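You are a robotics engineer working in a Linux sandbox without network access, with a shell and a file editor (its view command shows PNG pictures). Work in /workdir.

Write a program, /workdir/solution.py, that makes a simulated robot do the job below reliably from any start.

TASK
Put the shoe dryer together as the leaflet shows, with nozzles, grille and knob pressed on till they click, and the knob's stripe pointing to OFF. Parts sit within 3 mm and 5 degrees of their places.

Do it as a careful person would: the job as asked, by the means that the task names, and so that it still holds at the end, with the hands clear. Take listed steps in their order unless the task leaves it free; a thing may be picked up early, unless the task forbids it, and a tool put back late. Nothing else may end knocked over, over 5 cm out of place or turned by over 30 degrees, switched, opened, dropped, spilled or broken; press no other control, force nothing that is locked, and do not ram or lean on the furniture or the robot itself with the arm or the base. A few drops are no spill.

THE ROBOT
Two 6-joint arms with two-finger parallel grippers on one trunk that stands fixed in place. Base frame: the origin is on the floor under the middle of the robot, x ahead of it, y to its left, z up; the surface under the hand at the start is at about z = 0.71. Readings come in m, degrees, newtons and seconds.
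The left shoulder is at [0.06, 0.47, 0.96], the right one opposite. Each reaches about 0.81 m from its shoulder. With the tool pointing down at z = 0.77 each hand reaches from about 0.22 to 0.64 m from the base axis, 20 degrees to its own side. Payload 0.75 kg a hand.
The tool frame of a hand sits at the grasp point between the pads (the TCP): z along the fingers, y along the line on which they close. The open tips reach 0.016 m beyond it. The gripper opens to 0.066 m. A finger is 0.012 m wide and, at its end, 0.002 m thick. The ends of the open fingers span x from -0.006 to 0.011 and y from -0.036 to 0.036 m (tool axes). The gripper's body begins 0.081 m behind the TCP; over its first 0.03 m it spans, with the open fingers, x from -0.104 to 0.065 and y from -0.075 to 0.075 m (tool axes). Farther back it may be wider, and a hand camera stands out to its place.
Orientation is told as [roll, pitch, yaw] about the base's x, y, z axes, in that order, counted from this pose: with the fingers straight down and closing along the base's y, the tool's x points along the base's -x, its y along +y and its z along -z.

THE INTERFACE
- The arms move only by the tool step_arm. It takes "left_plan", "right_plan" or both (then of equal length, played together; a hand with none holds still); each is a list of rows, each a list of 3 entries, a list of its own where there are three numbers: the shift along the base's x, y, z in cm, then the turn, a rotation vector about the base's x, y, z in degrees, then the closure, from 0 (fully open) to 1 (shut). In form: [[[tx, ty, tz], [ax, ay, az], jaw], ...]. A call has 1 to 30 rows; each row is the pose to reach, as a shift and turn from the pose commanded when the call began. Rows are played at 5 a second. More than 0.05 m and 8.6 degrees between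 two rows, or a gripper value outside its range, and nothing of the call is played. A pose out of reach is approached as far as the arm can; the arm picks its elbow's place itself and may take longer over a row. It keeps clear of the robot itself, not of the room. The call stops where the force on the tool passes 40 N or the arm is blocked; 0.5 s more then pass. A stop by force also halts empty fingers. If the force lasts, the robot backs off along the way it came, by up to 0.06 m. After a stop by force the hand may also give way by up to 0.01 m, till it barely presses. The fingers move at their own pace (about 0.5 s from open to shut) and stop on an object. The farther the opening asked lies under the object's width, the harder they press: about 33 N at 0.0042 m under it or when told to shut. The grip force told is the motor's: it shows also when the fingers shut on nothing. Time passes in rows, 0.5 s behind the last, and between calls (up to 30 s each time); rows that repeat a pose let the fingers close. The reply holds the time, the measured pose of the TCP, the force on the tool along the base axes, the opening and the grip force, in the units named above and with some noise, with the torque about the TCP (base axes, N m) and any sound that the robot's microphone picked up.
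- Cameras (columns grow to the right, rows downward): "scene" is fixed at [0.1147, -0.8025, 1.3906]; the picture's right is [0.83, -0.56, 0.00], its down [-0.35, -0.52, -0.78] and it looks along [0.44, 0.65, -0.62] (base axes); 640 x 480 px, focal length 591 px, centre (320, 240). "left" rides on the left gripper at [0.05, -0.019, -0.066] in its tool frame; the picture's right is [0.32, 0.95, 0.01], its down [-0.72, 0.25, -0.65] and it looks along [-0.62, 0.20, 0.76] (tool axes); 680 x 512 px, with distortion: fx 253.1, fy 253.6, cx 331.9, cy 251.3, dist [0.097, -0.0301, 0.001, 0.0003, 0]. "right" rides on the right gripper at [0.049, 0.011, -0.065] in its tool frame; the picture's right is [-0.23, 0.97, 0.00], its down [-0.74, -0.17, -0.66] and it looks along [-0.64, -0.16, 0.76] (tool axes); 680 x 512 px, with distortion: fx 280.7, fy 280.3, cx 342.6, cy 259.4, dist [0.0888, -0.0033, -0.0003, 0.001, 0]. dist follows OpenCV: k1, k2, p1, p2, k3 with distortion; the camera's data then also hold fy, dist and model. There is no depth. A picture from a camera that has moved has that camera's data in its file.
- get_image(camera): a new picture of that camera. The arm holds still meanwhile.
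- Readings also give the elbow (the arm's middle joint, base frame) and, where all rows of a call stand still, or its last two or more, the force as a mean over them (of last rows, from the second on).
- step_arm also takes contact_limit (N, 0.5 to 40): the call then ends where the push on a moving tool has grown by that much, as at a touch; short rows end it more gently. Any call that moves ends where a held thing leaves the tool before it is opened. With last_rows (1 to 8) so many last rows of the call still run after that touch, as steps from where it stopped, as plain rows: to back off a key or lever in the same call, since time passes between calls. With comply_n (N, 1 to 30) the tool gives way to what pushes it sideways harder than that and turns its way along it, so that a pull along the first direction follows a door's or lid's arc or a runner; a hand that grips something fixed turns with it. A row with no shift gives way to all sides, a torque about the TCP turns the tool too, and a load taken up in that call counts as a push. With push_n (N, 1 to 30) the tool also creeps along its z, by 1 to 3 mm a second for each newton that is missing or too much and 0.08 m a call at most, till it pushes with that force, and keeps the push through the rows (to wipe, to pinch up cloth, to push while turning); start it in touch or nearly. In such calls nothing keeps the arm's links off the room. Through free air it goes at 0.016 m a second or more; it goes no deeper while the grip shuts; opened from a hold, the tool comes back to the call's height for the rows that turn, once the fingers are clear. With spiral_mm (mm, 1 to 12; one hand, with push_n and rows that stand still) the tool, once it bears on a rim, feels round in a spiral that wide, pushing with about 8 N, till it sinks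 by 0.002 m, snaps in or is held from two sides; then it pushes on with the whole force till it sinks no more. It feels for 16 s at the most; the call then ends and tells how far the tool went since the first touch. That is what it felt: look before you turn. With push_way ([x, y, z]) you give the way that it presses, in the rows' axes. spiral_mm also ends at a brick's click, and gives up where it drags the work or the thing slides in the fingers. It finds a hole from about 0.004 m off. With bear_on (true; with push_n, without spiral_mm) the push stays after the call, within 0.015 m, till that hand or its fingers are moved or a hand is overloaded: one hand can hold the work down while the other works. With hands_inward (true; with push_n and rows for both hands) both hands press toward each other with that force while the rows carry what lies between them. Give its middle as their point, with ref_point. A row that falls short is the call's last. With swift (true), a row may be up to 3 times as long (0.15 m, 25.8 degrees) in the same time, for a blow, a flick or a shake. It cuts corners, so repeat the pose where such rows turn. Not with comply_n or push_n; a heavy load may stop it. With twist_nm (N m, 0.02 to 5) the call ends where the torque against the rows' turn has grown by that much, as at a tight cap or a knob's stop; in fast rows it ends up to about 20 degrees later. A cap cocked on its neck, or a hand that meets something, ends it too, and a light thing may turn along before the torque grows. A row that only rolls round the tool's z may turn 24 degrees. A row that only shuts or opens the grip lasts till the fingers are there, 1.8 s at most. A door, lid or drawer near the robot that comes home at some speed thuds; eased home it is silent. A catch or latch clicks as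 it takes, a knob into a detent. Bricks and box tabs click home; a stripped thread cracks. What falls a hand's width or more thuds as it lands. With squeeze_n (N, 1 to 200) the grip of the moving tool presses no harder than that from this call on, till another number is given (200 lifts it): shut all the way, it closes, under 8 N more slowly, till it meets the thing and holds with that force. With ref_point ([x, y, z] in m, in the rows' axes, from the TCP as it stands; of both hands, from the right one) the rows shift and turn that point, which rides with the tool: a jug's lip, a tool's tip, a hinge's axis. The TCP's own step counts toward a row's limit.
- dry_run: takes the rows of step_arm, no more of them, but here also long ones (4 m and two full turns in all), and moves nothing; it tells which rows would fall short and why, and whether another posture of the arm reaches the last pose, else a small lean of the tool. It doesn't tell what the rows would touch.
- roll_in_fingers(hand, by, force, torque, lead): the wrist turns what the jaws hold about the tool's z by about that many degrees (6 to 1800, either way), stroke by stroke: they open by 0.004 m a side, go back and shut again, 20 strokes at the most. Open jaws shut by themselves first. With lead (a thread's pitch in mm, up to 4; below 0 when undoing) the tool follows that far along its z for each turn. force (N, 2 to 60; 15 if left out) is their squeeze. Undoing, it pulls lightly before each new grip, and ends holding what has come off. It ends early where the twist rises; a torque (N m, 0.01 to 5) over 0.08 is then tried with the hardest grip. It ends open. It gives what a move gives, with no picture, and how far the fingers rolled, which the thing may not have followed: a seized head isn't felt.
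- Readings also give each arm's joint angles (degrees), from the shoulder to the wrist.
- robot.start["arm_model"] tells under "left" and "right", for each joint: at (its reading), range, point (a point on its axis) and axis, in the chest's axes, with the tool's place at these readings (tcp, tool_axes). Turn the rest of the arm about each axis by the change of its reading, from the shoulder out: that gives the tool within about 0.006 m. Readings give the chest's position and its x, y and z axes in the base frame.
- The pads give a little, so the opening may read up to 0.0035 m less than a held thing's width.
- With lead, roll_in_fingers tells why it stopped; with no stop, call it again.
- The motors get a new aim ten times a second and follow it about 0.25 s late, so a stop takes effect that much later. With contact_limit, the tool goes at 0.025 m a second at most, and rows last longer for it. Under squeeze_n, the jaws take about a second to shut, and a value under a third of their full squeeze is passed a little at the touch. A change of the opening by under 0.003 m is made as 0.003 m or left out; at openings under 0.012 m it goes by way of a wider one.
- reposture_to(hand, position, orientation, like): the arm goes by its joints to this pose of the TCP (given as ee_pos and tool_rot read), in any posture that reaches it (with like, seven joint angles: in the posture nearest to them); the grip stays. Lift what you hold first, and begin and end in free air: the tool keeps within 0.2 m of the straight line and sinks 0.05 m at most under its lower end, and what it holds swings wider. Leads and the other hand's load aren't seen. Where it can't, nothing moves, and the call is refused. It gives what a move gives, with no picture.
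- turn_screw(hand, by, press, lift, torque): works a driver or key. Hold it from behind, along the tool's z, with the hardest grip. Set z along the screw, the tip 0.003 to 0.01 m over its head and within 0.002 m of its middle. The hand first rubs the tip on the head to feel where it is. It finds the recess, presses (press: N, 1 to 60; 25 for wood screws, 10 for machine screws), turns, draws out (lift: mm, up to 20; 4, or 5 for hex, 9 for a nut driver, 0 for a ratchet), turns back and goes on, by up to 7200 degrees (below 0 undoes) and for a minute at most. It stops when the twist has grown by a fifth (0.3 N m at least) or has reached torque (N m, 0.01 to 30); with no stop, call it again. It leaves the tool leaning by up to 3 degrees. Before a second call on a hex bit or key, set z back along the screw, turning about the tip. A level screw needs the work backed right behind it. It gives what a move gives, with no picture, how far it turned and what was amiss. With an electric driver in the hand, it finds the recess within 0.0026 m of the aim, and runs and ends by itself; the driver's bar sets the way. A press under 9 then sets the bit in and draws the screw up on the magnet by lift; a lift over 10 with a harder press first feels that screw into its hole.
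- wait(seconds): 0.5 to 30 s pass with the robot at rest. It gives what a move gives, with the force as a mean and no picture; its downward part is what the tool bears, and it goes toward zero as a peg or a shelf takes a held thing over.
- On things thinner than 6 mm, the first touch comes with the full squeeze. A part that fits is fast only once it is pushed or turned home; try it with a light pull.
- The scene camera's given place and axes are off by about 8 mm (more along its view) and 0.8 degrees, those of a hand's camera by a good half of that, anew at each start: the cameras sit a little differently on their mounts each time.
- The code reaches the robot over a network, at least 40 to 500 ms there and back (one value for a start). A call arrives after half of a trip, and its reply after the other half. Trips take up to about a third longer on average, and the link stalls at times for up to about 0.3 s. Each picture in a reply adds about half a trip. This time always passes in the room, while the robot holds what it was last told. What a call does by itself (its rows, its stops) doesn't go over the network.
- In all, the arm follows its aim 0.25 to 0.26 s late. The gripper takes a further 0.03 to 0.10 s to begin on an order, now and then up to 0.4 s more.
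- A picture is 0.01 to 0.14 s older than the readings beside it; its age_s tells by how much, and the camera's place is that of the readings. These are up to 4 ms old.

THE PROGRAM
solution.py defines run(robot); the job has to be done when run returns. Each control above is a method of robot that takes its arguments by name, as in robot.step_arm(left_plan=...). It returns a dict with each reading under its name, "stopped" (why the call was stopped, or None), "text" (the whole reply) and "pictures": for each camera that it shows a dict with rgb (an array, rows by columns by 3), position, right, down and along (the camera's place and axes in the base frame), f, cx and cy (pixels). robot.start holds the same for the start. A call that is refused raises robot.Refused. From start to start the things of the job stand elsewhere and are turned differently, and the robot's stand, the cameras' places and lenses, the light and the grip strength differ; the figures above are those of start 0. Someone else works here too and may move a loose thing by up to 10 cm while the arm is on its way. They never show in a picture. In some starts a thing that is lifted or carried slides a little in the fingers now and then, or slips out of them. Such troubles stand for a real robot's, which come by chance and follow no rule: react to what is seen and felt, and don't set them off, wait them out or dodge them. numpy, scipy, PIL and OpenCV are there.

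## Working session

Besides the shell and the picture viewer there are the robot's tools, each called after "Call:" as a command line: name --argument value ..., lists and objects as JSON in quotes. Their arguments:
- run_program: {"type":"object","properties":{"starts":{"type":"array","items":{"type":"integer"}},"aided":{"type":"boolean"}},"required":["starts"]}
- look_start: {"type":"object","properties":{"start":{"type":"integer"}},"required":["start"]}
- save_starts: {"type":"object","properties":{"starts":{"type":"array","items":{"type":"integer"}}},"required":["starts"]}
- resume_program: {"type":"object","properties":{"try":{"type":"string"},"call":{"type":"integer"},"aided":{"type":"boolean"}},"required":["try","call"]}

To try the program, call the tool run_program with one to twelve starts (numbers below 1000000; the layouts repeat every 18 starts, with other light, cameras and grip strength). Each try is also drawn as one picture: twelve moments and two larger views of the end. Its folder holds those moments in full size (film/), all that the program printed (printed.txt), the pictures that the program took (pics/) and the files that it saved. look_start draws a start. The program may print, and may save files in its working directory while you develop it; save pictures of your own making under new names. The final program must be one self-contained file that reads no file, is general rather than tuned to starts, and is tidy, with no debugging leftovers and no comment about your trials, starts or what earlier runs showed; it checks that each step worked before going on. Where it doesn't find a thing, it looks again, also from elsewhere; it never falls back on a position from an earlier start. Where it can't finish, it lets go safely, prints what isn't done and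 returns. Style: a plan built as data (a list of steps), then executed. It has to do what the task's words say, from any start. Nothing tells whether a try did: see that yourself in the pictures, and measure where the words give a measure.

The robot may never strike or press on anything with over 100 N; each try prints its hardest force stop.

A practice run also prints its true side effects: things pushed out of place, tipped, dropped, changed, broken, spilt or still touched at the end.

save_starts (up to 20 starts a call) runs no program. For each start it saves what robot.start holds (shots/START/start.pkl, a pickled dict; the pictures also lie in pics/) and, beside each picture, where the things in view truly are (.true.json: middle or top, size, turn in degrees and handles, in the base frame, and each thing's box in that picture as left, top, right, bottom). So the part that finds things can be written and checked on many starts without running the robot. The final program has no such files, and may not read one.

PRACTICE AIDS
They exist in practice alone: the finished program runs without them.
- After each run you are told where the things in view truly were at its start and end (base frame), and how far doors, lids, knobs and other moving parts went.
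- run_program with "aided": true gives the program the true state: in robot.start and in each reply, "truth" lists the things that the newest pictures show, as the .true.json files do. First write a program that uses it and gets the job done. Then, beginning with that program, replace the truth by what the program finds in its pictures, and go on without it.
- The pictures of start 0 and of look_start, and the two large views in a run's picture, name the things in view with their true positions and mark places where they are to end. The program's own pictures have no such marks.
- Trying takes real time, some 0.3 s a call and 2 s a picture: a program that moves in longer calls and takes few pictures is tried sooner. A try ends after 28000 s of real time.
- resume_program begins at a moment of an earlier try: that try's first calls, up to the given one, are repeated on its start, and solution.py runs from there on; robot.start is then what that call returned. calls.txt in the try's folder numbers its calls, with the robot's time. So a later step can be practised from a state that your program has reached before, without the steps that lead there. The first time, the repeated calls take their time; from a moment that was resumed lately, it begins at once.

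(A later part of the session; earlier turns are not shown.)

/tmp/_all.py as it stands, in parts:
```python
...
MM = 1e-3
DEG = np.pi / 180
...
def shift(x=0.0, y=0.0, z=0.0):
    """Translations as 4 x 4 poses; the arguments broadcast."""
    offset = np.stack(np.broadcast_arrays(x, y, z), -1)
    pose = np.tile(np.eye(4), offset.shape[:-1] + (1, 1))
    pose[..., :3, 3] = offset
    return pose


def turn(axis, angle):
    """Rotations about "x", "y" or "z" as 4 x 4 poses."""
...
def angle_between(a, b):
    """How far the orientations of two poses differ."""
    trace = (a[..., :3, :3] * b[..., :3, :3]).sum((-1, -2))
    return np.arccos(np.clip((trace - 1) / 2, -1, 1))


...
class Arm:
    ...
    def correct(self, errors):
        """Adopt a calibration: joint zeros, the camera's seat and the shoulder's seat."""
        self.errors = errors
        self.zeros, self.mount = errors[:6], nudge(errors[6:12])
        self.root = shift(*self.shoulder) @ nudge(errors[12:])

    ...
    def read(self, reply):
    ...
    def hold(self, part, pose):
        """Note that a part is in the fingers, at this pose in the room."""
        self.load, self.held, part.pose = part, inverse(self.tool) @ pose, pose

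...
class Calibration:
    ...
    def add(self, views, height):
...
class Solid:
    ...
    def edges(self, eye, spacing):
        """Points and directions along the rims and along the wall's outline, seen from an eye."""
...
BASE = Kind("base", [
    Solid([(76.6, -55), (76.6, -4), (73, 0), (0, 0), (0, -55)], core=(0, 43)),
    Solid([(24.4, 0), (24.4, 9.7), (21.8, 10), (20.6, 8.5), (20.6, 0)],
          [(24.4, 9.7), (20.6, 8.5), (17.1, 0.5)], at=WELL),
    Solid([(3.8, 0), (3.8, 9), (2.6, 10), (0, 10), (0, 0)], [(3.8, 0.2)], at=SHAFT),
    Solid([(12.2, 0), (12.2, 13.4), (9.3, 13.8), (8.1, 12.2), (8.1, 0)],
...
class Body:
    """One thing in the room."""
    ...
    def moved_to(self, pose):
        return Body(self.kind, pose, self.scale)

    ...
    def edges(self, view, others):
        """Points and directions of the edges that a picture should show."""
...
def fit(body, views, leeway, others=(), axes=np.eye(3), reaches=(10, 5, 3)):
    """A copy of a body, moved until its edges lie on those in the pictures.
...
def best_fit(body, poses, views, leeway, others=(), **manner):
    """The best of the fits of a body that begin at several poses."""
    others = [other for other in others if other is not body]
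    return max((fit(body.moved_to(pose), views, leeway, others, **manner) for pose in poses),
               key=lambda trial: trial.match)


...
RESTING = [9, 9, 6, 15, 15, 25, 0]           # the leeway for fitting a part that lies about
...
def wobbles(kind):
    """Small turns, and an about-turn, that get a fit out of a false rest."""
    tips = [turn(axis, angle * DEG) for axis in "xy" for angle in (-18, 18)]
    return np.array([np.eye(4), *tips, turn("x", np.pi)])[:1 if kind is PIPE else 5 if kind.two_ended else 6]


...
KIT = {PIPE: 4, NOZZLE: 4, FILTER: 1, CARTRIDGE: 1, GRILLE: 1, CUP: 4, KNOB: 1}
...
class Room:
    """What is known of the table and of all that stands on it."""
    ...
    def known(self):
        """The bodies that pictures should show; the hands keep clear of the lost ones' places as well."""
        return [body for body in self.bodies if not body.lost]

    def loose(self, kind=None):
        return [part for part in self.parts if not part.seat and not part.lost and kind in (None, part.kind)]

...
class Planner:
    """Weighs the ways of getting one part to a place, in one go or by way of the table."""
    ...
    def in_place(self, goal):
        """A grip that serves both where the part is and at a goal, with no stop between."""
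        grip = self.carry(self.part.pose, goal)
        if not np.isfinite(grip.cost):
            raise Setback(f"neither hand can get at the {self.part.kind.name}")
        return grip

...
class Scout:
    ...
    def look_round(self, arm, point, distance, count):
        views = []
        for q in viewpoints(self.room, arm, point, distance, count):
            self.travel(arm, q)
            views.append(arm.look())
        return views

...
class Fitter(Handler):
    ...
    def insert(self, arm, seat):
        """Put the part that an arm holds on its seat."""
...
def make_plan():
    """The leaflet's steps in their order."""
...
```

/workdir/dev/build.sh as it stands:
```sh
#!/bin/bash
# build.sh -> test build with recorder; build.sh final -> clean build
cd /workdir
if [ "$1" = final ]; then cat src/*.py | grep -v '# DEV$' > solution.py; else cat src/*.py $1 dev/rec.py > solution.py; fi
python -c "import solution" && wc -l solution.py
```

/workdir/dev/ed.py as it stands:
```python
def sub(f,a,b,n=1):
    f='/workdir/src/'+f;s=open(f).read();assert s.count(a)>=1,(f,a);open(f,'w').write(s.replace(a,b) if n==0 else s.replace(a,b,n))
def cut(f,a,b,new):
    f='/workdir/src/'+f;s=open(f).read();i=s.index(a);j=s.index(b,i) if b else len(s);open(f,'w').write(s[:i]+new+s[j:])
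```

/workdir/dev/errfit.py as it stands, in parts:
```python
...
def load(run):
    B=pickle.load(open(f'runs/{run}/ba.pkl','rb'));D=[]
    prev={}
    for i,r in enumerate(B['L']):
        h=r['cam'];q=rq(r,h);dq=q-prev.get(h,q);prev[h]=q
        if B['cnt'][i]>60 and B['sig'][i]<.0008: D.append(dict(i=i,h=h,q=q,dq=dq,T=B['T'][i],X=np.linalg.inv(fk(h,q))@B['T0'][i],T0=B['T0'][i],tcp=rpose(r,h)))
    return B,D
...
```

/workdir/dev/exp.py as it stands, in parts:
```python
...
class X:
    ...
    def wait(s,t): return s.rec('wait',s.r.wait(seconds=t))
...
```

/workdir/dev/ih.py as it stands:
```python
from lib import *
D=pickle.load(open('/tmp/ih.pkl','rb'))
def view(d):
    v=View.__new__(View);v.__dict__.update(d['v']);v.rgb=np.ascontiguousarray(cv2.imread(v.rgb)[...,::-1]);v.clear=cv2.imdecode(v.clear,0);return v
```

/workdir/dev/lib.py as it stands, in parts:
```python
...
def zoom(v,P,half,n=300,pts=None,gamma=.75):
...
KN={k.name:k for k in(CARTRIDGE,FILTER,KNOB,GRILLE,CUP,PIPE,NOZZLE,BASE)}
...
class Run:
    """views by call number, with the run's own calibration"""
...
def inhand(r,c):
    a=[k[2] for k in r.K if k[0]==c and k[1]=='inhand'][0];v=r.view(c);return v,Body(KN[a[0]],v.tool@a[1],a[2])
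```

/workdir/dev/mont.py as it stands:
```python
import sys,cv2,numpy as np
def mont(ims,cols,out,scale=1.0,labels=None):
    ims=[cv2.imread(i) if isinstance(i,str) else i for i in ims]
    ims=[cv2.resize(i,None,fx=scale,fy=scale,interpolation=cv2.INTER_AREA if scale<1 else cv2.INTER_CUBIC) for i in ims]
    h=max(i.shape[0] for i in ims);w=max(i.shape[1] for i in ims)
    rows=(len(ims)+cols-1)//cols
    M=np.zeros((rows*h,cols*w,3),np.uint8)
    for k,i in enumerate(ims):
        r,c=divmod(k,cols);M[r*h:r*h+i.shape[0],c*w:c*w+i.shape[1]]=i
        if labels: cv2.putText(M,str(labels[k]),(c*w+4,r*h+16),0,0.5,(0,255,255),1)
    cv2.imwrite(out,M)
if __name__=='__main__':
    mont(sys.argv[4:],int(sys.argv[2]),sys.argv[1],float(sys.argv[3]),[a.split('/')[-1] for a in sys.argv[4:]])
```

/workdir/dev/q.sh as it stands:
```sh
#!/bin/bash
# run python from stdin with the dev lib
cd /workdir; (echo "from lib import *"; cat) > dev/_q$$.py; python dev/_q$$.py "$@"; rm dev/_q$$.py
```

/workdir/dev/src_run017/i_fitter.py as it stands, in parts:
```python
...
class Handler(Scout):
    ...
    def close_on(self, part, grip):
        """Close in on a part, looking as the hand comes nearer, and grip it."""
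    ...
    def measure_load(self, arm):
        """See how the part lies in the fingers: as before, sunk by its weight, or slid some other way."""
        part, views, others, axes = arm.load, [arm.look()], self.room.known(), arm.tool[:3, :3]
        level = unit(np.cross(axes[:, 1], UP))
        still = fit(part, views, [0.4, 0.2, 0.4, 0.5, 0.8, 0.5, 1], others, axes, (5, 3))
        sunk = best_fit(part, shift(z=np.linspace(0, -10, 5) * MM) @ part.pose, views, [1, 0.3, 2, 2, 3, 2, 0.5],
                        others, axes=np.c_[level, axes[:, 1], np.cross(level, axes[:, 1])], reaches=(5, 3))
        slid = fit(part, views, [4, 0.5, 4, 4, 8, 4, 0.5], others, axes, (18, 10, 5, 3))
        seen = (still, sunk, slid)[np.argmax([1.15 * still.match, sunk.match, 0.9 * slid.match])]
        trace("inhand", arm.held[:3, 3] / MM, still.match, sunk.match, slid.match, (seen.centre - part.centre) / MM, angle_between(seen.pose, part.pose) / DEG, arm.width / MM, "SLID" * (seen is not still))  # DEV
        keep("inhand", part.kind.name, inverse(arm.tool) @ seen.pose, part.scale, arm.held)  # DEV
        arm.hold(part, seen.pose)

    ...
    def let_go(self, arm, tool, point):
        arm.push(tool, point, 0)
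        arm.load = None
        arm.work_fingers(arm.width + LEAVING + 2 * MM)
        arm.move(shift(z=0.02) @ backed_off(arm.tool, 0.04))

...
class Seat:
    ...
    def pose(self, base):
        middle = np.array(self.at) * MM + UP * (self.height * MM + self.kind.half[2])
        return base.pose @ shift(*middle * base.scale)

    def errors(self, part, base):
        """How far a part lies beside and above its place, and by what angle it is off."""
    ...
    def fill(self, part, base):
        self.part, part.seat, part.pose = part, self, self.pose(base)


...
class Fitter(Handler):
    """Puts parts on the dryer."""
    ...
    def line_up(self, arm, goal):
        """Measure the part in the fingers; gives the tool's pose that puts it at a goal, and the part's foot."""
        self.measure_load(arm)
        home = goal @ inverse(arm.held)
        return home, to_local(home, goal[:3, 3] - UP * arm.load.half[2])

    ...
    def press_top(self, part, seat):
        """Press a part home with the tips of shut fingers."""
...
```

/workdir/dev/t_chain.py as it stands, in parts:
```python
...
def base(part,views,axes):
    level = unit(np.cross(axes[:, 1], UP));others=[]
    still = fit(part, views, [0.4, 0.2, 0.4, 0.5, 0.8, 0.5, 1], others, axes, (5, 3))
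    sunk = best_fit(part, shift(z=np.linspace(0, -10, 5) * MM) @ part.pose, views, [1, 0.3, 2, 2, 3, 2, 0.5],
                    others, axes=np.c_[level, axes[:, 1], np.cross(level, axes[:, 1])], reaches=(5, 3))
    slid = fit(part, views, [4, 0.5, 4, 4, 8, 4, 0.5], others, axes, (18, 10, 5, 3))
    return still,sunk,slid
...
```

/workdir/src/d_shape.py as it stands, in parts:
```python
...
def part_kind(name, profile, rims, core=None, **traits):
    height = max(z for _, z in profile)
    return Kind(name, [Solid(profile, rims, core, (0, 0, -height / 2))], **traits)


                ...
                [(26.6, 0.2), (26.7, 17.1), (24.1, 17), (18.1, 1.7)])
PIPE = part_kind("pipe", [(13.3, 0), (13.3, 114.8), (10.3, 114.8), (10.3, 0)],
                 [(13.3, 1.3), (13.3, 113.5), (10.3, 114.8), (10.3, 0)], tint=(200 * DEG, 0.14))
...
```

View /tmp/a.png

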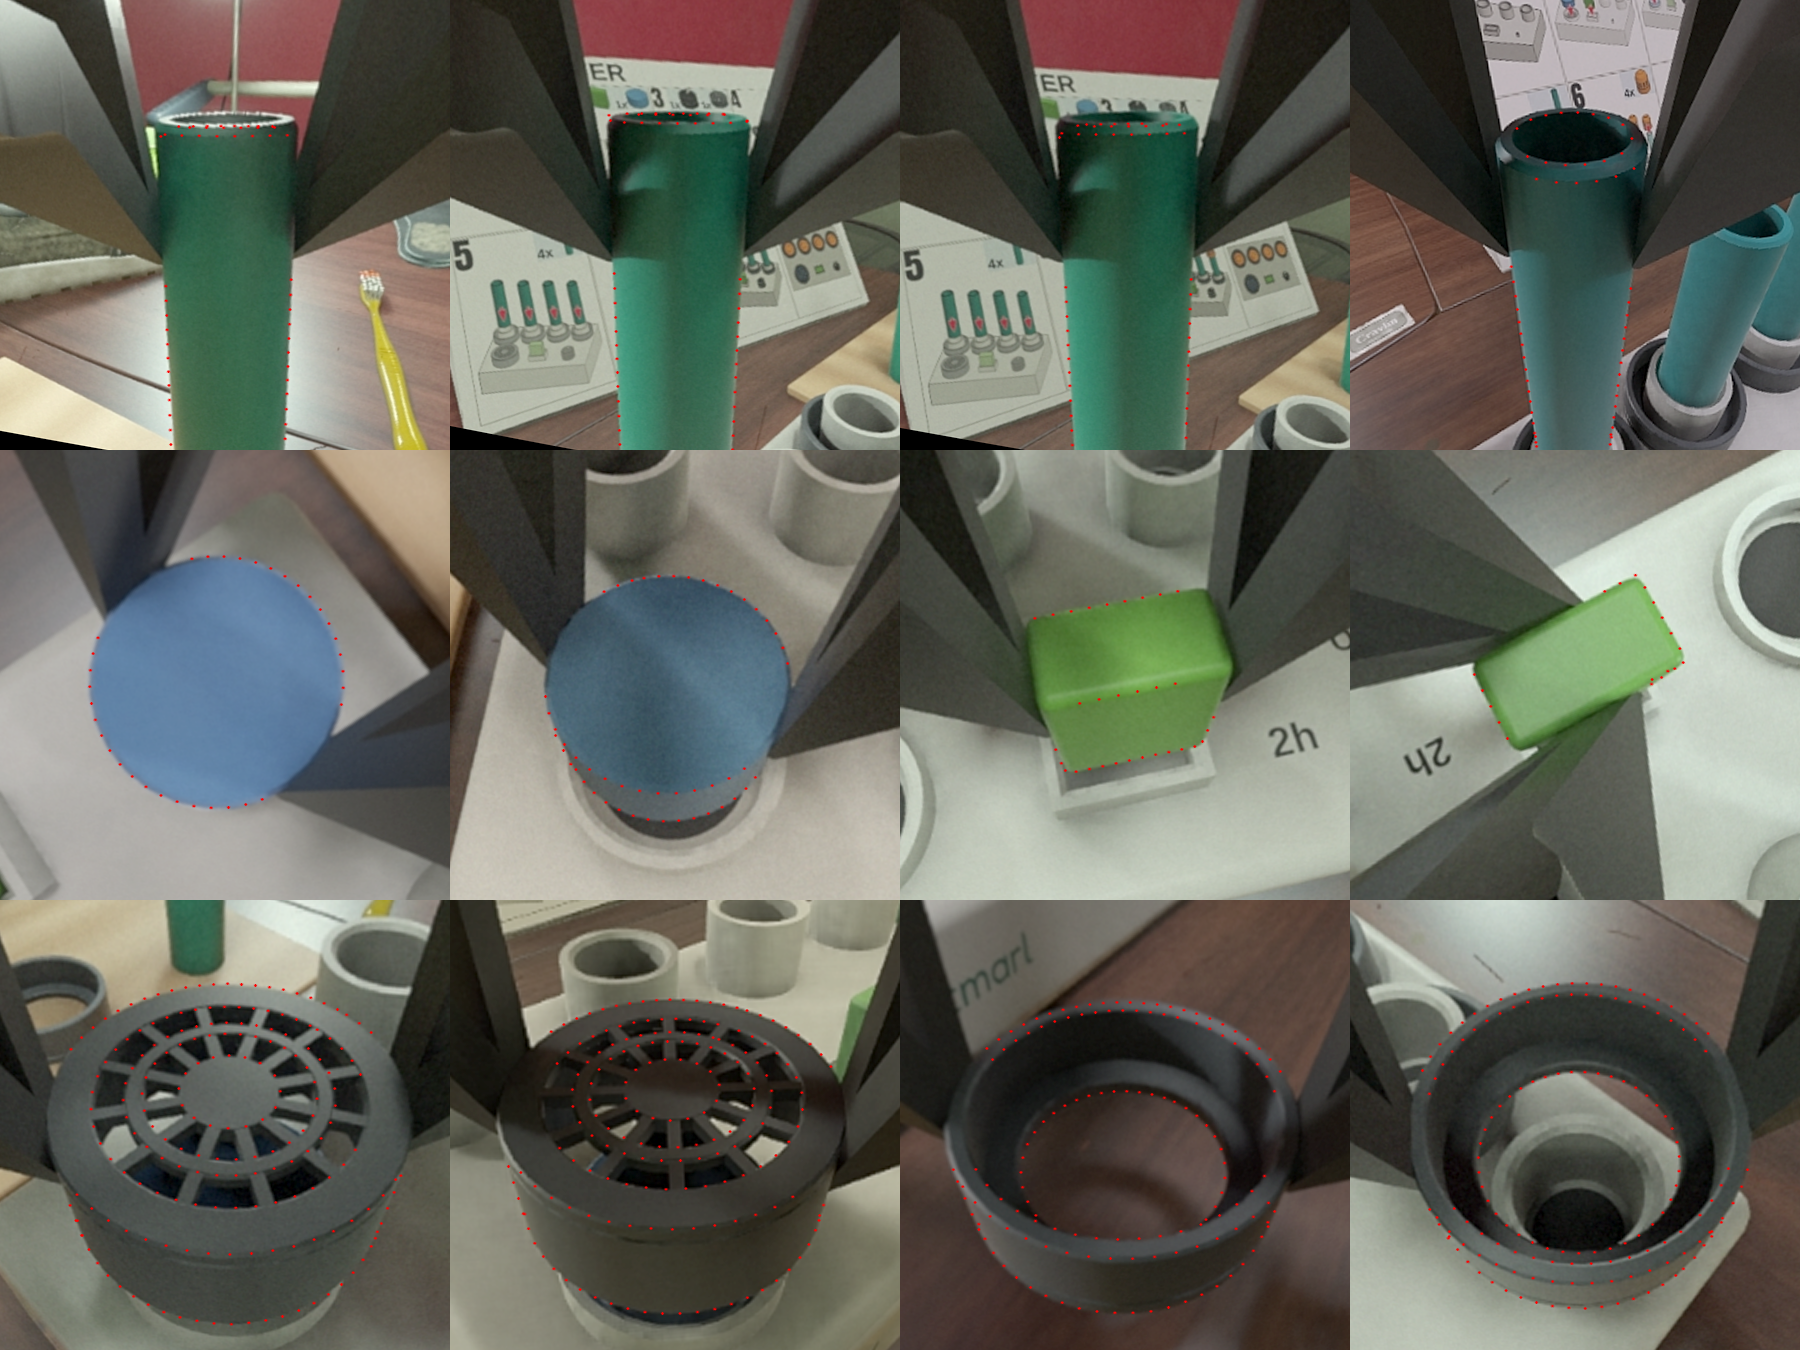

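```bash
cd /workdir && python - <<'E'
import sys;sys.path.insert(0,'dev')
from ed import *
sub('d_shape.py','''PIPE = part_kind("pipe", [(13.3, 0), (13.3, 114.8), (10.3, 114.8), (10.3, 0)],''','''PIPE = part_kind("pipe", [(12.1, 0), (13.3, 1.3), (13.3, 113.5), (12.1, 114.8), (10.3, 114.8), (10.3, 0)],''')
E
cd dev; export SHOW=AC; python t_chain.py pipe; ls; cat x_trouble.py | head -60; head -5 ../runs/017_start68/calls.txt; sed -n 530,540p ../runs/017_start68/calls.txt | cut -c1-150
```

```text
pipe      run 111 tilt [ 0.53  0.93  3.78  5.24] pos [ 0.75  1.25  1.87  2.11]
pipe      A   111 tilt [ 0.48  0.90  0.96  1.82] pos [ 0.76  1.23  1.66  1.97]
pipe      B   111 tilt [ 0.51  0.93  3.77  4.19] pos [ 0.75  1.33  1.77  2.32]
pipe      C   111 tilt [ 0.49  0.87  0.96  1.82] pos [ 0.71  1.23  1.66  1.97]
pipe      C2  111 tilt [ 0.51  0.92  3.81  4.08] pos [ 0.74  1.48  2.06  2.32]
ba.py
build.sh
cam.py
e1.py
e2.py
e3.py
ed.py
errfit.py
exp.py
ih.py
kin.py
lib.py
meas.py
mk_inhand.py
mk_noz.py
mkcal.py
mkviews.py
mont.py
ortho.py
par.sh
pecks.sh
q.sh
rec.py
sfm.py
src_run012
src_run014
src_run017
summ.py
t_body.py
t_cal.py
t_chain.py
t_click.py
t_col.py
t_dims.py
t_end.py
t_find.py
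t_find2.py
t_fit.py
t_fric.py
t_hist.py
t_hover.py
t_inhand.py
t_inhand2.py
t_k.py
t_look.py
t_lost.py
t_moves.py
t_ortho.py
t_pecks.py
t_plan.py
t_prof.py
t_rings.py
t_room.py
t_survey.py
t_tilt.py
t_vote.py
t_zoom.py
x_body.py
x_trouble.py

# ---- dev only: provoke the rare branches
_X={}
def _drop(arm,why):
    load,arm.load=arm.load,None
    trace("XDROP",why,load.kind.name,load.centre*100)
    arm.work_fingers(arm.width+7*MM);arm.work_fingers(0);arm.load=load
    raise Setback("xdrop "+why+" "+load.kind.name)
_take,_over,_slide,_survey,_run0=Handler.take,Handler.bring_over,Room.base_slide,Scout.survey,run
def take(self,part,grip):
    _take(self,part,grip);_X['n']+=1
    if _X['drops'].get(_X['n'])=='lift': _drop(grip.arm,'lift')
def over(self,arm,goal,height):
    how=_X['drops'].pop(_X['n'],None)
    if arm.load.kind is KNOB and _X['knob']: goal=goal@turn('z',_X['knob']*DEG)
    if how=='carry':
        mid=goal.copy();mid[:2,3]=(goal[:2,3]+2*arm.load.centre[:2])/3;mid[2,3]=arm.load.centre[2]+.03
        try: _over(self,arm,mid,0)
        except Setback: pass
        _drop(arm,how)
    goal=_over(self,arm,goal,height)
    if how=='hover': _drop(arm,how)
    return goal
def slide(self,arms):
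    if _X['n']==_X['draw']:
        _X['draw']=-1;return np.array([-.025,.01,0])
    return _slide(self,arms)
def survey(self):
    _survey(self)
    if _X['flip']:
        p=self.room.loose(PIPE)[0];p.pose=p.pose@turn('x',np.pi)
Handler.take,Handler.bring_over,Room.base_slide,Scout.survey=take,over,slide,survey
def run(robot):
    rng=np.random.default_rng(int(abs(robot.start['left_ee_pos'][0])*1e4+abs(robot.start['right_ee_pos'][1])*1e7))
    _X.update(n=0,knob=float(rng.choice([0,0,6,-25,40])),draw=int(rng.choice([-1,-1,0,6])),flip=rng.random()<.2,
              drops={int(k):str(rng.choice(['lift','carry','hover'])) for k in rng.choice(np.arange(1,18),3,replace=False)})
    trace("XPLAN",_X);_run0(robot)
1 0.8 s reposture_to
2 3.6 s step_arm
3 4.5 s reposture_to
4 8.3 s step_arm
5 11.9 s step_arm
530 1124.9 s step_arm
531 1127.1 s step_arm
532 1127.2 s get_image
533 1133.9 s step_arm
534 1135.5 s step_arm
535 1135.6 s get_image
536 1143.8 s step_arm
537 1146.4 s step_arm
538 1146.5 s get_image
539 1149.0 s step_arm
540 1149.1 s get_image
```

```bash
cd /workdir && python - <<'E'
import sys;sys.path.insert(0,'dev')
from ed import *
sub('i_fitter.py','''as before, sunk by its weight, or slid some other way."""''','''as before, sunk by its weight, pivoted, or slid some other way."""''')
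sub('i_fitter.py','''        slid = fit(part, views, [4, 0.5, 4, 4, 8, 4, 0.5], others, axes, (18, 10, 5, 3))
        seen = (still, sunk, slid)[np.argmax([1.15 * still.match, sunk.match, 0.9 * slid.match])]
''','''        pivots = arm.tool @ shift(z=12 * MM) @ turn("y", np.array([-6, -3, 3, 6]) * DEG) @ shift(z=-12 * MM)
        pivoted = best_fit(part, pivots @ arm.held, views, [1, 0.3, 1, 1, 3, 1, 0.5], others, axes=axes, reaches=(5, 3))
        slid = fit(part, views, [4, 0.5, 4, 4, 8, 4, 0.5], others, axes, (18, 10, 5, 3))
        trust = {still: 1.15, sunk: 1, pivoted: 1, slid: 0.9}
        seen = max(trust, key=lambda trial: trust[trial] * trial.match)
''')
E
dev/q.sh <<'E'
r=Run('017_start68')
E,Bs=[k for k in r.K if k[1]=='room'][0][2][:2]
open('/workdir/dev/x_right.py','w').write('''
_E=%r
_B=%r
def run(robot):
    f=Fitter(robot)
    for a,e in zip(f.arms,_E): a.correct(np.array(e[0]));a.white,a.wood=np.array(e[1],'f4'),e[2]
    Bs=[Body({k.name:k for k in [*KIT,BASE]}[k],np.array(p),s) for k,p,s in _B]
    f.room=room=Room(Bs[0]);room.parts=Bs[1:]
    for a in f.arms: a.read(robot.wait(seconds=0.5))
    seats=[s for st in make_plan() for s in st.seats]
    for s in seats[:13]: s.fill(room.loose(s.kind)[0],room.base)
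    seat=seats[12];part=seat.part;arm=f.arms[1]
    def say(tag): print(robot.n,tag,[(t['name'],t['centre'],t['tilt']) for t in robot.last['truth'] if t['name'] in('air nozzle','air pipe') and t['centre'][2]>.8 and t['centre'][1]<-.08])
    def look():
        views=f.look_round(arm,part.centre,.17,3)
        s=best_fit(part,seat.pose(room.base)@wobbles(part.kind)[:5],views,RESTING,room.known());part.pose=s.pose
        say(('seen',np.array(seat.errors(s,room.base))/[MM,MM,DEG],s.match,s.pose[:2,2]/DEG))
    look()
    push=arm.push
    def p(*a): push(*a);say(('push',a[2]))
    arm.push=p
    f.press_top(part,seat);look()
    for over in (0,.5):
        goal=seat.pose(room.base)
        grip=Planner(room,f.arms,part).in_place(goal);f.close_on(part,grip);say(('closed',grip.arm.side,np.arccos(-grip.hold[2,2])/DEG))
        f.measure_load(grip.arm)
        goals=goal@turn('z',np.arange(0,360,.5)*DEG);goal=goals[angle_between(goals,part.pose).argmin()]
        home,foot=f.line_up(grip.arm,goal);print(angle_between(home,grip.arm.tool)/DEG)
        for force in (0,8,16): grip.arm.push(home,foot,force)
        f.let_go(grip.arm,home,foot);look()
'''%([(a.errors.tolist(),a.white.tolist(),float(a.wood)) for a in r.arms.values()],[(k,p.tolist(),float(s)) for k,p,s in Bs]))
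E
bash dev/build.sh dev/x_right.py
```

```text
2113 solution.py
```

Call:
resume_program --try "017_start68" --call 534 --aided true

```text
start 68: the program ran to its end; ended at 1283 s after 78 calls; force stops 0; side effects: none; picture: runs/018_start68/film.png
truly, at the start (base frame, m): shoe dryer middle [0.485, -0.021, 0.752], turned -90.0 degrees; drip cup middle [0.403, 0.287, 0.728], turned 91.0 degrees; air pipe middle [0.571, 0.294, 0.777], turned -21.0 degrees; drip cup middle [0.486, 0.204, 0.728], turned -90.0 degrees; air pipe middle [0.566, 0.225, 0.777], turned -35.0 degrees; drip cup middle [0.483, -0.286, 0.728], turned -44.0 degrees; air pipe middle [0.6, -0.262, 0.777], turned 155.0 degrees; drip cup middle [0.354, -0.244, 0.728], turned -144.0 degrees; air pipe middle [0.561, -0.361, 0.777], turned 21.0 degrees; air filter middle [0.314, 0.29, 0.728], turned 61.0 degrees; scent cartridge middle [0.519, -0.381, 0.738], turned -173.0 degrees; air nozzle middle [0.402, 0.429, 0.729], turned 31.0 degrees; air nozzle middle [0.409, 0.204, 0.742], turned -90.0 degrees; air nozzle middle [0.43, -0.204, 0.737], turned 43.0 degrees; air nozzle middle [0.375, -0.297, 0.737], turned -57.0 degrees; filter grille middle [0.34, 0.204, 0.73], turned -90.0 degrees
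truly, at the end (base frame, m): shoe dryer middle [0.485, -0.021, 0.752], turned -90.0 degrees; drip cup middle [0.522, 0.009, 0.775], turned 127.0 degrees; air pipe middle [0.523, 0.069, 0.824], turned -44.0 degrees; drip cup middle [0.523, 0.069, 0.775], turned -150.0 degrees; air pipe middle [0.523, 0.009, 0.824], turned -82.0 degrees; drip cup middle [0.524, -0.111, 0.775], turned -77.0 degrees; air pipe middle [0.523, -0.051, 0.824], turned 159.0 degrees; drip cup middle [0.524, -0.051, 0.775], turned -24.0 degrees; air pipe middle [0.523, -0.111, 0.824], turned 48.0 degrees; air filter middle [0.446, 0.052, 0.776], turned 170.0 degrees; scent cartridge middle [0.446, -0.021, 0.786], turned -89.0 degrees; air nozzle middle [0.402, 0.429, 0.729], turned 31.0 degrees; air nozzle middle [0.409, 0.204, 0.742], turned -90.0 degrees; air nozzle middle [0.523, -0.111, 0.892], turned -82.0 degrees; air nozzle middle [0.378, -0.295, 0.738], turned 33.0 degrees; filter grille middle [0.446, 0.051, 0.778], turned -167.0 degrees
.float64(0.44766921835075996), array([-0.07,  4.05])) [('air pipe', [0.523, -0.11, 0.824], 0), ('air nozzle', [0.524, -0.109, 0.892], 5)]
16 ('push', 3) [('air pipe', [0.523, -0.11, 0.824], 0), ('air nozzle', [0.524, -0.109, 0.892], 5)]
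17 ('push', 10) [('air pipe', [0.524, -0.109, 0.824], 1), ('air nozzle', [0.525, -0.107, 0.892], 3)]
18 ('push', 16) [('air pipe', [0.524, -0.109, 0.824], 1), ('air nozzle', [0.525, -0.108, 0.892], 1)]
19 ('push', 21) [('air pipe', [0.524, -0.109, 0.824], 1), ('air nozzle', [0.525, -0.108, 0.892], 1)]
20 ('push', 25) [('air pipe', [0.524, -0.11, 0.824], 0), ('air nozzle', [0.523, -0.109, 0.891], 0)]
21 ('push', 28) [('air pipe', [0.524, -0.11, 0.824], 0), ('air nozzle', [0.524, -0.11, 0.891], 0)]
22 ('push', 0) [('air pipe', [0.524, -0.11, 0.824], 0), ('air nozzle', [0.524, -0.11, 0.891], 0)]
30 ('seen', array([ 0.77, -0.70,  0.95]), np.float64(0.4740496304759351), array([-0.67, -0.66])) [('air pipe', [0.524, -0.11, 0.824], 0), ('air nozzle', [0.524, -0.11, 0.891], 0)]
37 ('closed', 'right', np.float64(18.000000000000007)) [('air pipe', [0.523, -0.11, 0.824], 1), ('air nozzle', [0.523, -0.109, 0.892], 1)]
0.654574695455444
40 ('push', 0) [('air pipe', [0.523, -0.11, 0.826], 0), ('air nozzle', [0.523, -0.11, 0.893], 0)]
41 ('push', 8) [('air pipe', [0.523, -0.11, 0.824], 0), ('air nozzle', [0.523, -0.11, 0.892], 0)]
42 ('push', 16) [('air pipe', [0.523, -0.11, 0.824], 0), ('air nozzle', [0.523, -0.11, 0.892], 0)]
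43 ('push', 0) [('air pipe', [0.523, -0.11, 0.825], 0), ('air nozzle', [0.523, -0.11, 0.893], 0)]
52 ('seen', array([ 0.62, -0.75,  0.54]), np.float64(0.4903767805163968), array([-0.34, -0.42])) [('air pipe', [0.524, -0.11, 0.824], 0), ('air nozzle', [0.524, -0.11, 0.892], 0)]
63 ('closed', 'right', np.float64(18.000000000000007)) [('air pipe', [0.524, -0.11, 0.824], 0), ('air nozzle', [0.524, -0.11, 0.892], 0)]
0.1794130327913021
66 ('push', 0) [('air pipe', [0.524, -0.11, 0.824], 0), ('air nozzle', [0.524, -0.11, 0.892], 0)]
67 ('push', 8) [('air pipe', [0.523, -0.11, 0.824], 0), ('air nozzle', [0.523, -0.11, 0.892], 0)]
68 ('push', 16) [('air pipe', [0.523, -0.11, 0.824], 0), ('air nozzle', [0.523, -0.11, 0.892], 0)]
69 ('push', 0) [('air pipe', [0.523, -0.111, 0.825], 0), ('air nozzle', [0.523, -0.111, 0.892], 0)]
78 ('seen', array([ 0.92, -0.80,  0.70]), np.float64(0.47253950426613145), array([-0.45, -0.54])) [('air pipe', [0.523, -0.111, 0.824], 0), ('air nozzle', [0.523, -0.111, 0.892], 0)]
cpu 4 s, calls 78
```

```bash
cd /workdir; dev/q.sh <<'E'
import re
rows={}
for f in sorted(glob.glob('/workdir/runs/01[47]_*/log.txt')):
    for l in open(f):
        if 'RESULT' in l:
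            kind=l.split('RESULT')[1].split('[')[0].strip();x=[float(t) for t in re.findall(r'-?\d+\.\d+',l)]
            rows.setdefault(kind,[]).append((f.split('/')[-2],l.split()[0],x))
for k,R in rows.items():
    A=np.array([r[2] for r in R]);print(k,len(A),'sq above',np.percentile(A[:,1],[0,50,90,100]),'sq angle',np.percentile(A[:,2],[50,90,100]),'gain',np.percentile(A[:,4]-A[:,3],[50,90,100]),'ask angle',np.percentile(A[:,7],[50,90,100]))
    for r in R:
        x=r[2]
        if (x[7]>2.2 and x[4]>x[3]+.01) or x[1]>1.5: print('     ',*r)
E
```

```text
cartridge 24 sq above [-1.02 -0.44  0.51  0.68] sq angle [ 0.91  2.36  3.10] gain [ 0.04  0.08  0.16] ask angle [ 2.52  3.44  5.92]
      014_start101 105 [0.34, 0.07, 0.05, 0.51, 0.58, 1.59, 0.4, 5.92]
      014_start25 107 [0.69, 0.49, 0.08, 0.52, 0.56, 1.27, 0.2, 3.0]
      014_start36 107 [0.67, -0.24, 0.88, 0.59, 0.62, 1.22, -0.49, 3.43]
      014_start38 106 [1.42, 0.68, 2.79, 0.5, 0.62, 1.42, 0.68, 2.79]
      014_start50 108 [0.6, -0.47, 1.07, 0.51, 0.57, 1.4, -1.08, 3.03]
      014_start53 111 [0.91, 0.63, 3.1, 0.51, 0.67, 0.91, 0.63, 3.1]
      017_start68 108 [0.42, 0.52, 1.38, 0.4, 0.47, 0.99, 0.58, 3.44]
      017_start70 106 [0.51, -0.86, 1.18, 0.45, 0.5, 1.28, -0.7, 3.22]
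      017_start71 112 [0.25, -0.17, 1.96, 0.52, 0.55, 0.31, -0.01, 3.06]
      017_start72 108 [0.38, -0.15, 0.84, 0.55, 0.59, 1.09, -0.06, 3.46]
      017_start75 148 [1.04, -0.53, 0.19, 0.44, 0.5, 1.73, -0.03, 2.27]
filter 24 sq above [-0.57  0.33  0.55  0.76] sq angle [ 0.11  0.18  0.21] gain [ 0.04  0.08  0.09] ask angle [ 2.76  3.60  3.83]
      014_start101 137 [1.47, 0.5, 0.11, 0.52, 0.56, 1.54, 0.13, 3.83]
      014_start102 140 [0.11, -0.2, 0.13, 0.55, 0.6, 0.16, 0.01, 2.98]
      014_start103 137 [0.31, 0.39, 0.09, 0.53, 0.59, 0.44, -0.23, 3.15]
      014_start30 142 [0.47, 0.2, 0.08, 0.57, 0.59, 0.39, 0.41, 2.94]
      014_start36 136 [0.55, -0.41, 0.13, 0.55, 0.62, 0.75, 0.01, 2.87]
      014_start38 143 [0.21, 0.56, 0.08, 0.49, 0.52, 0.28, 0.39, 3.75]
      014_start46 136 [0.85, 0.45, 0.03, 0.44, 0.52, 0.6, 0.33, 3.13]
      014_start50 139 [0.85, 0.44, 0.21, 0.56, 0.62, 0.6, 0.61, 3.23]
      014_start53 142 [0.73, 0.06, 0.07, 0.5, 0.56, 0.84, -0.37, 2.82]
      017_start65 137 [0.42, 0.52, 0.18, 0.48, 0.52, 0.18, 0.49, 2.71]
      017_start67 136 [0.33, 0.72, 0.1, 0.54, 0.56, 0.62, 0.62, 3.41]
      017_start68 142 [0.85, 0.44, 0.18, 0.53, 0.61, 0.79, 0.26, 2.24]
      017_start69 138 [0.65, -0.21, 0.13, 0.54, 0.62, 0.74, 0.03, 3.16]
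      017_start70 159 [0.4, -0.57, 0.11, 0.59, 0.65, 0.79, -0.21, 2.34]
      017_start72 139 [0.52, 0.03, 0.21, 0.6, 0.69, 0.28, 0.23, 3.68]
      017_start74 143 [1.24, 0.3, 0.04, 0.55, 0.58, 1.59, 0.42, 2.31]
knob 50 sq above [-0.56  0.18  0.88  1.91] sq angle [ 0.61  1.58  2.88] gain [ 0.04  0.06  0.07] ask angle [ 2.31  3.14  3.74]
      014_start101 171 [0.34, 0.29, 0.1, 0.62, 0.67, 0.71, 0.52, 2.57]
      014_start101 175 [0.31, 0.26, 0.59, 0.61, 0.66, 0.7, 0.52, 2.26]
      014_start102 176 [0.3, 0.41, 0.48, 0.63, 0.7, 0.41, 0.46, 2.87]
      014_start102 182 [0.23, 0.09, 0.48, 0.65, 0.71, 0.3, 0.1, 3.12]
      014_start103 174 [0.39, -0.35, 1.57, 0.68, 0.74, 0.26, -0.35, 2.76]
      014_start103 178 [0.32, 0.18, 1.65, 0.67, 0.73, 0.15, 0.24, 2.88]
      014_start22 178 [0.33, 0.68, 0.93, 0.51, 0.55, 0.94, 1.03, 2.71]
      014_start30 176 [0.58, 0.02, 1.47, 0.69, 0.75, 0.34, 0.15, 3.36]
      014_start30 182 [0.41, -0.06, 0.79, 0.66, 0.73, 0.13, 0.04, 2.97]
      014_start36 168 [0.41, 0.32, 0.76, 0.62, 0.66, 0.73, 0.34, 2.37]
      014_start36 172 [0.48, 0.32, 0.84, 0.61, 0.67, 0.86, 0.3, 2.52]
      014_start38 185 [0.57, 0.95, 0.34, 0.66, 0.71, 0.93, 0.94, 2.41]
      014_start50 179 [0.6, 1.91, 0.92, 0.61, 0.63, 0.77, 1.42, 2.31]
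      014_start50 183 [0.71, 1.89, 0.78, 0.61, 0.63, 0.99, 1.51, 2.52]
      014_start53 176 [0.65, 0.32, 1.27, 0.69, 0.71, 0.66, 0.17, 2.38]
      014_start53 180 [0.3, -0.18, 1.29, 0.67, 0.71, 1.03, 0.53, 2.26]
      017_start65 173 [0.4, 0.81, 0.7, 0.64, 0.66, 0.66, 0.94, 2.31]
      017_start65 177 [0.52, 0.38, 0.27, 0.63, 0.65, 0.78, 0.6, 2.22]
      017_start67 196 [0.4, -0.2, 2.58, 0.63, 0.68, 0.34, -0.26, 3.64]
      017_start67 200 [0.27, 0.15, 2.88, 0.64, 0.68, 0.2, 0.03, 3.74]
      017_start68 177 [0.28, -0.33, 0.89, 0.59, 0.63, 0.5, -0.19, 2.38]
      017_start69 174 [0.53, -0.29, 0.63, 0.64, 0.7, 0.48, -0.37, 2.23]
      017_start70 192 [0.16, 0.17, 2.76, 0.58, 0.61, 0.51, 0.51, 3.32]
      017_start70 196 [0.15, 0.18, 2.75, 0.59, 0.62, 0.43, 0.29, 3.61]
      017_start71 172 [0.41, -0.11, 1.2, 0.63, 0.67, 0.24, -0.16, 2.4]
      017_start71 176 [0.52, -0.32, 1.34, 0.65, 0.68, 0.39, -0.32, 2.38]
      017_start72 173 [0.34, -0.56, 1.08, 0.67, 0.69, 0.41, -0.45, 2.48]
      017_start73 182 [0.05, -0.25, 0.52, 0.54, 0.6, 0.05, -0.37, 2.32]
grille 24 sq above [-0.12  0.49  0.81  1.08] sq angle [ 0.08  0.17  0.26] gain [ 0.00  0.01  0.01] ask angle [ 0.30  0.53  0.90]
drip cup 96 sq above [-1.07  0.18  0.56  0.96] sq angle [ 0.11  0.18  0.33] gain [ 0.01  0.02  0.03] ask angle [ 0.68  1.15  6.33]
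pipe 96 sq above [-0.64  0.03  0.37  0.89] sq angle [ 0.30  0.41  0.47] gain [ 0.00  0.01  0.02] ask angle [ 0.46  0.68  0.94]
nozzle 94 sq above [-0.62  0.38  1.24  3.86] sq angle [ 0.10  0.22  0.43] gain [ 0.01  0.06  0.20] ask angle [ 0.43  1.30  4.50]
      014_start101 686 [0.87, 1.87, 0.07, 0.45, 0.53, 0.26, 0.5, 0.39]
      014_start22 814 [0.44, 1.7, 0.35, 0.4, 0.46, 0.44, 1.49, 1.94]
      014_start30 591 [0.66, 2.02, 0.11, 0.44, 0.45, 0.65, 1.51, 0.6]
      014_start50 557 [1.01, 3.86, 0.17, 0.43, 0.58, 0.85, 1.11, 3.1]
      014_start53 660 [0.87, 2.06, 0.43, 0.38, 0.58, 1.11, 1.45, 3.24]
      017_start68 535 [0.61, 2.9, 0.08, 0.38, 0.44, 1.37, 1.07, 4.5]
      017_start70 590 [1.0, 0.41, 0.41, 0.41, 0.56, 0.7, 0.27, 2.84]
      017_start71 696 [1.51, 1.86, 0.22, 0.53, 0.6, 1.23, 0.6, 2.33]
```

```bash
cd /workdir && cat > dev/mk_close.py <<'E'
from lib import *
import types
# close pictures of upright cartridge / filter / knob: on table, in hand at hover, seated -> /tmp/close.pkl
seats={s.kind.name:s for st in make_plan() for s in st.seats};out={k:[] for k in('cartridge','filter','knob')}
def pack(r,v):
    d=dict(v.__dict__);d['arm']=types.SimpleNamespace(white=v.arm.white,wood=v.arm.wood);d['rgb']=r.R[v.call][2]['file'];d['clear']=cv2.imencode('.png',d['clear'])[1];return d
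for run in sorted(glob.glob('/workdir/runs/017_*')+glob.glob('/workdir/runs/014_*')):
    run=os.path.basename(run);r=Run(run);kind=None;done=set()
    for l in open(f'/workdir/runs/{run}/log.txt'):
        w=l.split();c=int(w[0])
        if w[1]=='====': kind=w[2]
        if w[1]=='inhand': last=c
        if kind not in out or (kind,w[1]) in done: continue
        done.add((kind,w[1]));V=[r.view(i) for i in r.pics if i<=c][-2:] if w[1] in('examined','RESULT') else []
        if w[1]=='examined':
            b=[b for b in r.bodies if b.kind.name==kind][0]
            if abs(b.pose[2,2])<np.cos(4*DEG): continue
            b=b.moved_to(shift(*b.centre)@turn('z',np.arctan2(b.pose[1,0],b.pose[0,0])));b=fit(b,V,[5,5,2,.2,.2,8,0])
            if b.match>.4: out[kind].append(dict(run=run,how='table',V=[pack(r,v) for v in V],pose=b.pose,scale=b.scale,base=None))
        if w[1]=='RESULT':
            B=fit(r.base,V,[3,3,0,0,0,1,0]);b=fit(Body(KN[kind],seats[kind].pose(B),B.scale),V,[.7,.7,2,.2,.2,6,0],[B])
            if b.match>.4 and B.match>.4: out[kind].append(dict(run=run,how='seat',V=[pack(r,v) for v in V],pose=b.pose,scale=b.scale,base=B.pose))
        if w[1]=='dip':
            v,b=inhand(r,last);T=[t for t in r.R[last][2]['truth'] if kind in t['name']]
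            out[kind].append(dict(run=run,how='hand',V=[pack(r,v)],pose=b.pose,scale=r.base.scale,base=None,tilt=T[0]['tilt'] if T else None))
pickle.dump(out,open('/tmp/close.pkl','wb'));print({k:len(v) for k,v in out.items()})
for k in out: print(k,[d['tilt'] for d in out[k] if d['how']=='hand'])
E
cd dev && time python mk_close.py && python - <<'E'
from ih import *
C=pickle.load(open('/tmp/close.pkl','rb'));rows=[]
for k in C:
    ims=[]
    for how,j in (('table',0),('seat',0),('hand',0),('hand',3),('hand',7)):
        d=[d for d in C[k] if d['how']==how][j];v=view({'v':d['V'][-1]});b=Body(KN[k],d['pose'],d['scale'])
        ims.append(zoom(v,b.centre,.028,380,b.edges(v,[])[0][::2]))
    rows.append(np.hstack(ims))
cv2.imwrite('/tmp/a.png',np.vstack(rows))
E
```

```text
{'cartridge': 69, 'filter': 66, 'knob': 71}
cartridge [1, 0, 2, 1, 1, 0, 0, 1, 1, 1, 1, 1, 1, 1, 0, 2, 2, 1, 1, 1, 0, 1, 1, 1]
filter [1, 2, 2, 1, 2, 1, 1, 3, 1, 2, 2, 3, 2, 1, 1, 2, 1, 2, 2, 2, 2, 2, 0, 2]
knob [None, None, None, None, None, None, None, None, None, None, None, None, None, None, None, None, None, None, None, None, None, None, None, None]
real	2m5.687s
user	1m59.758s
sys	0m4.940s
```

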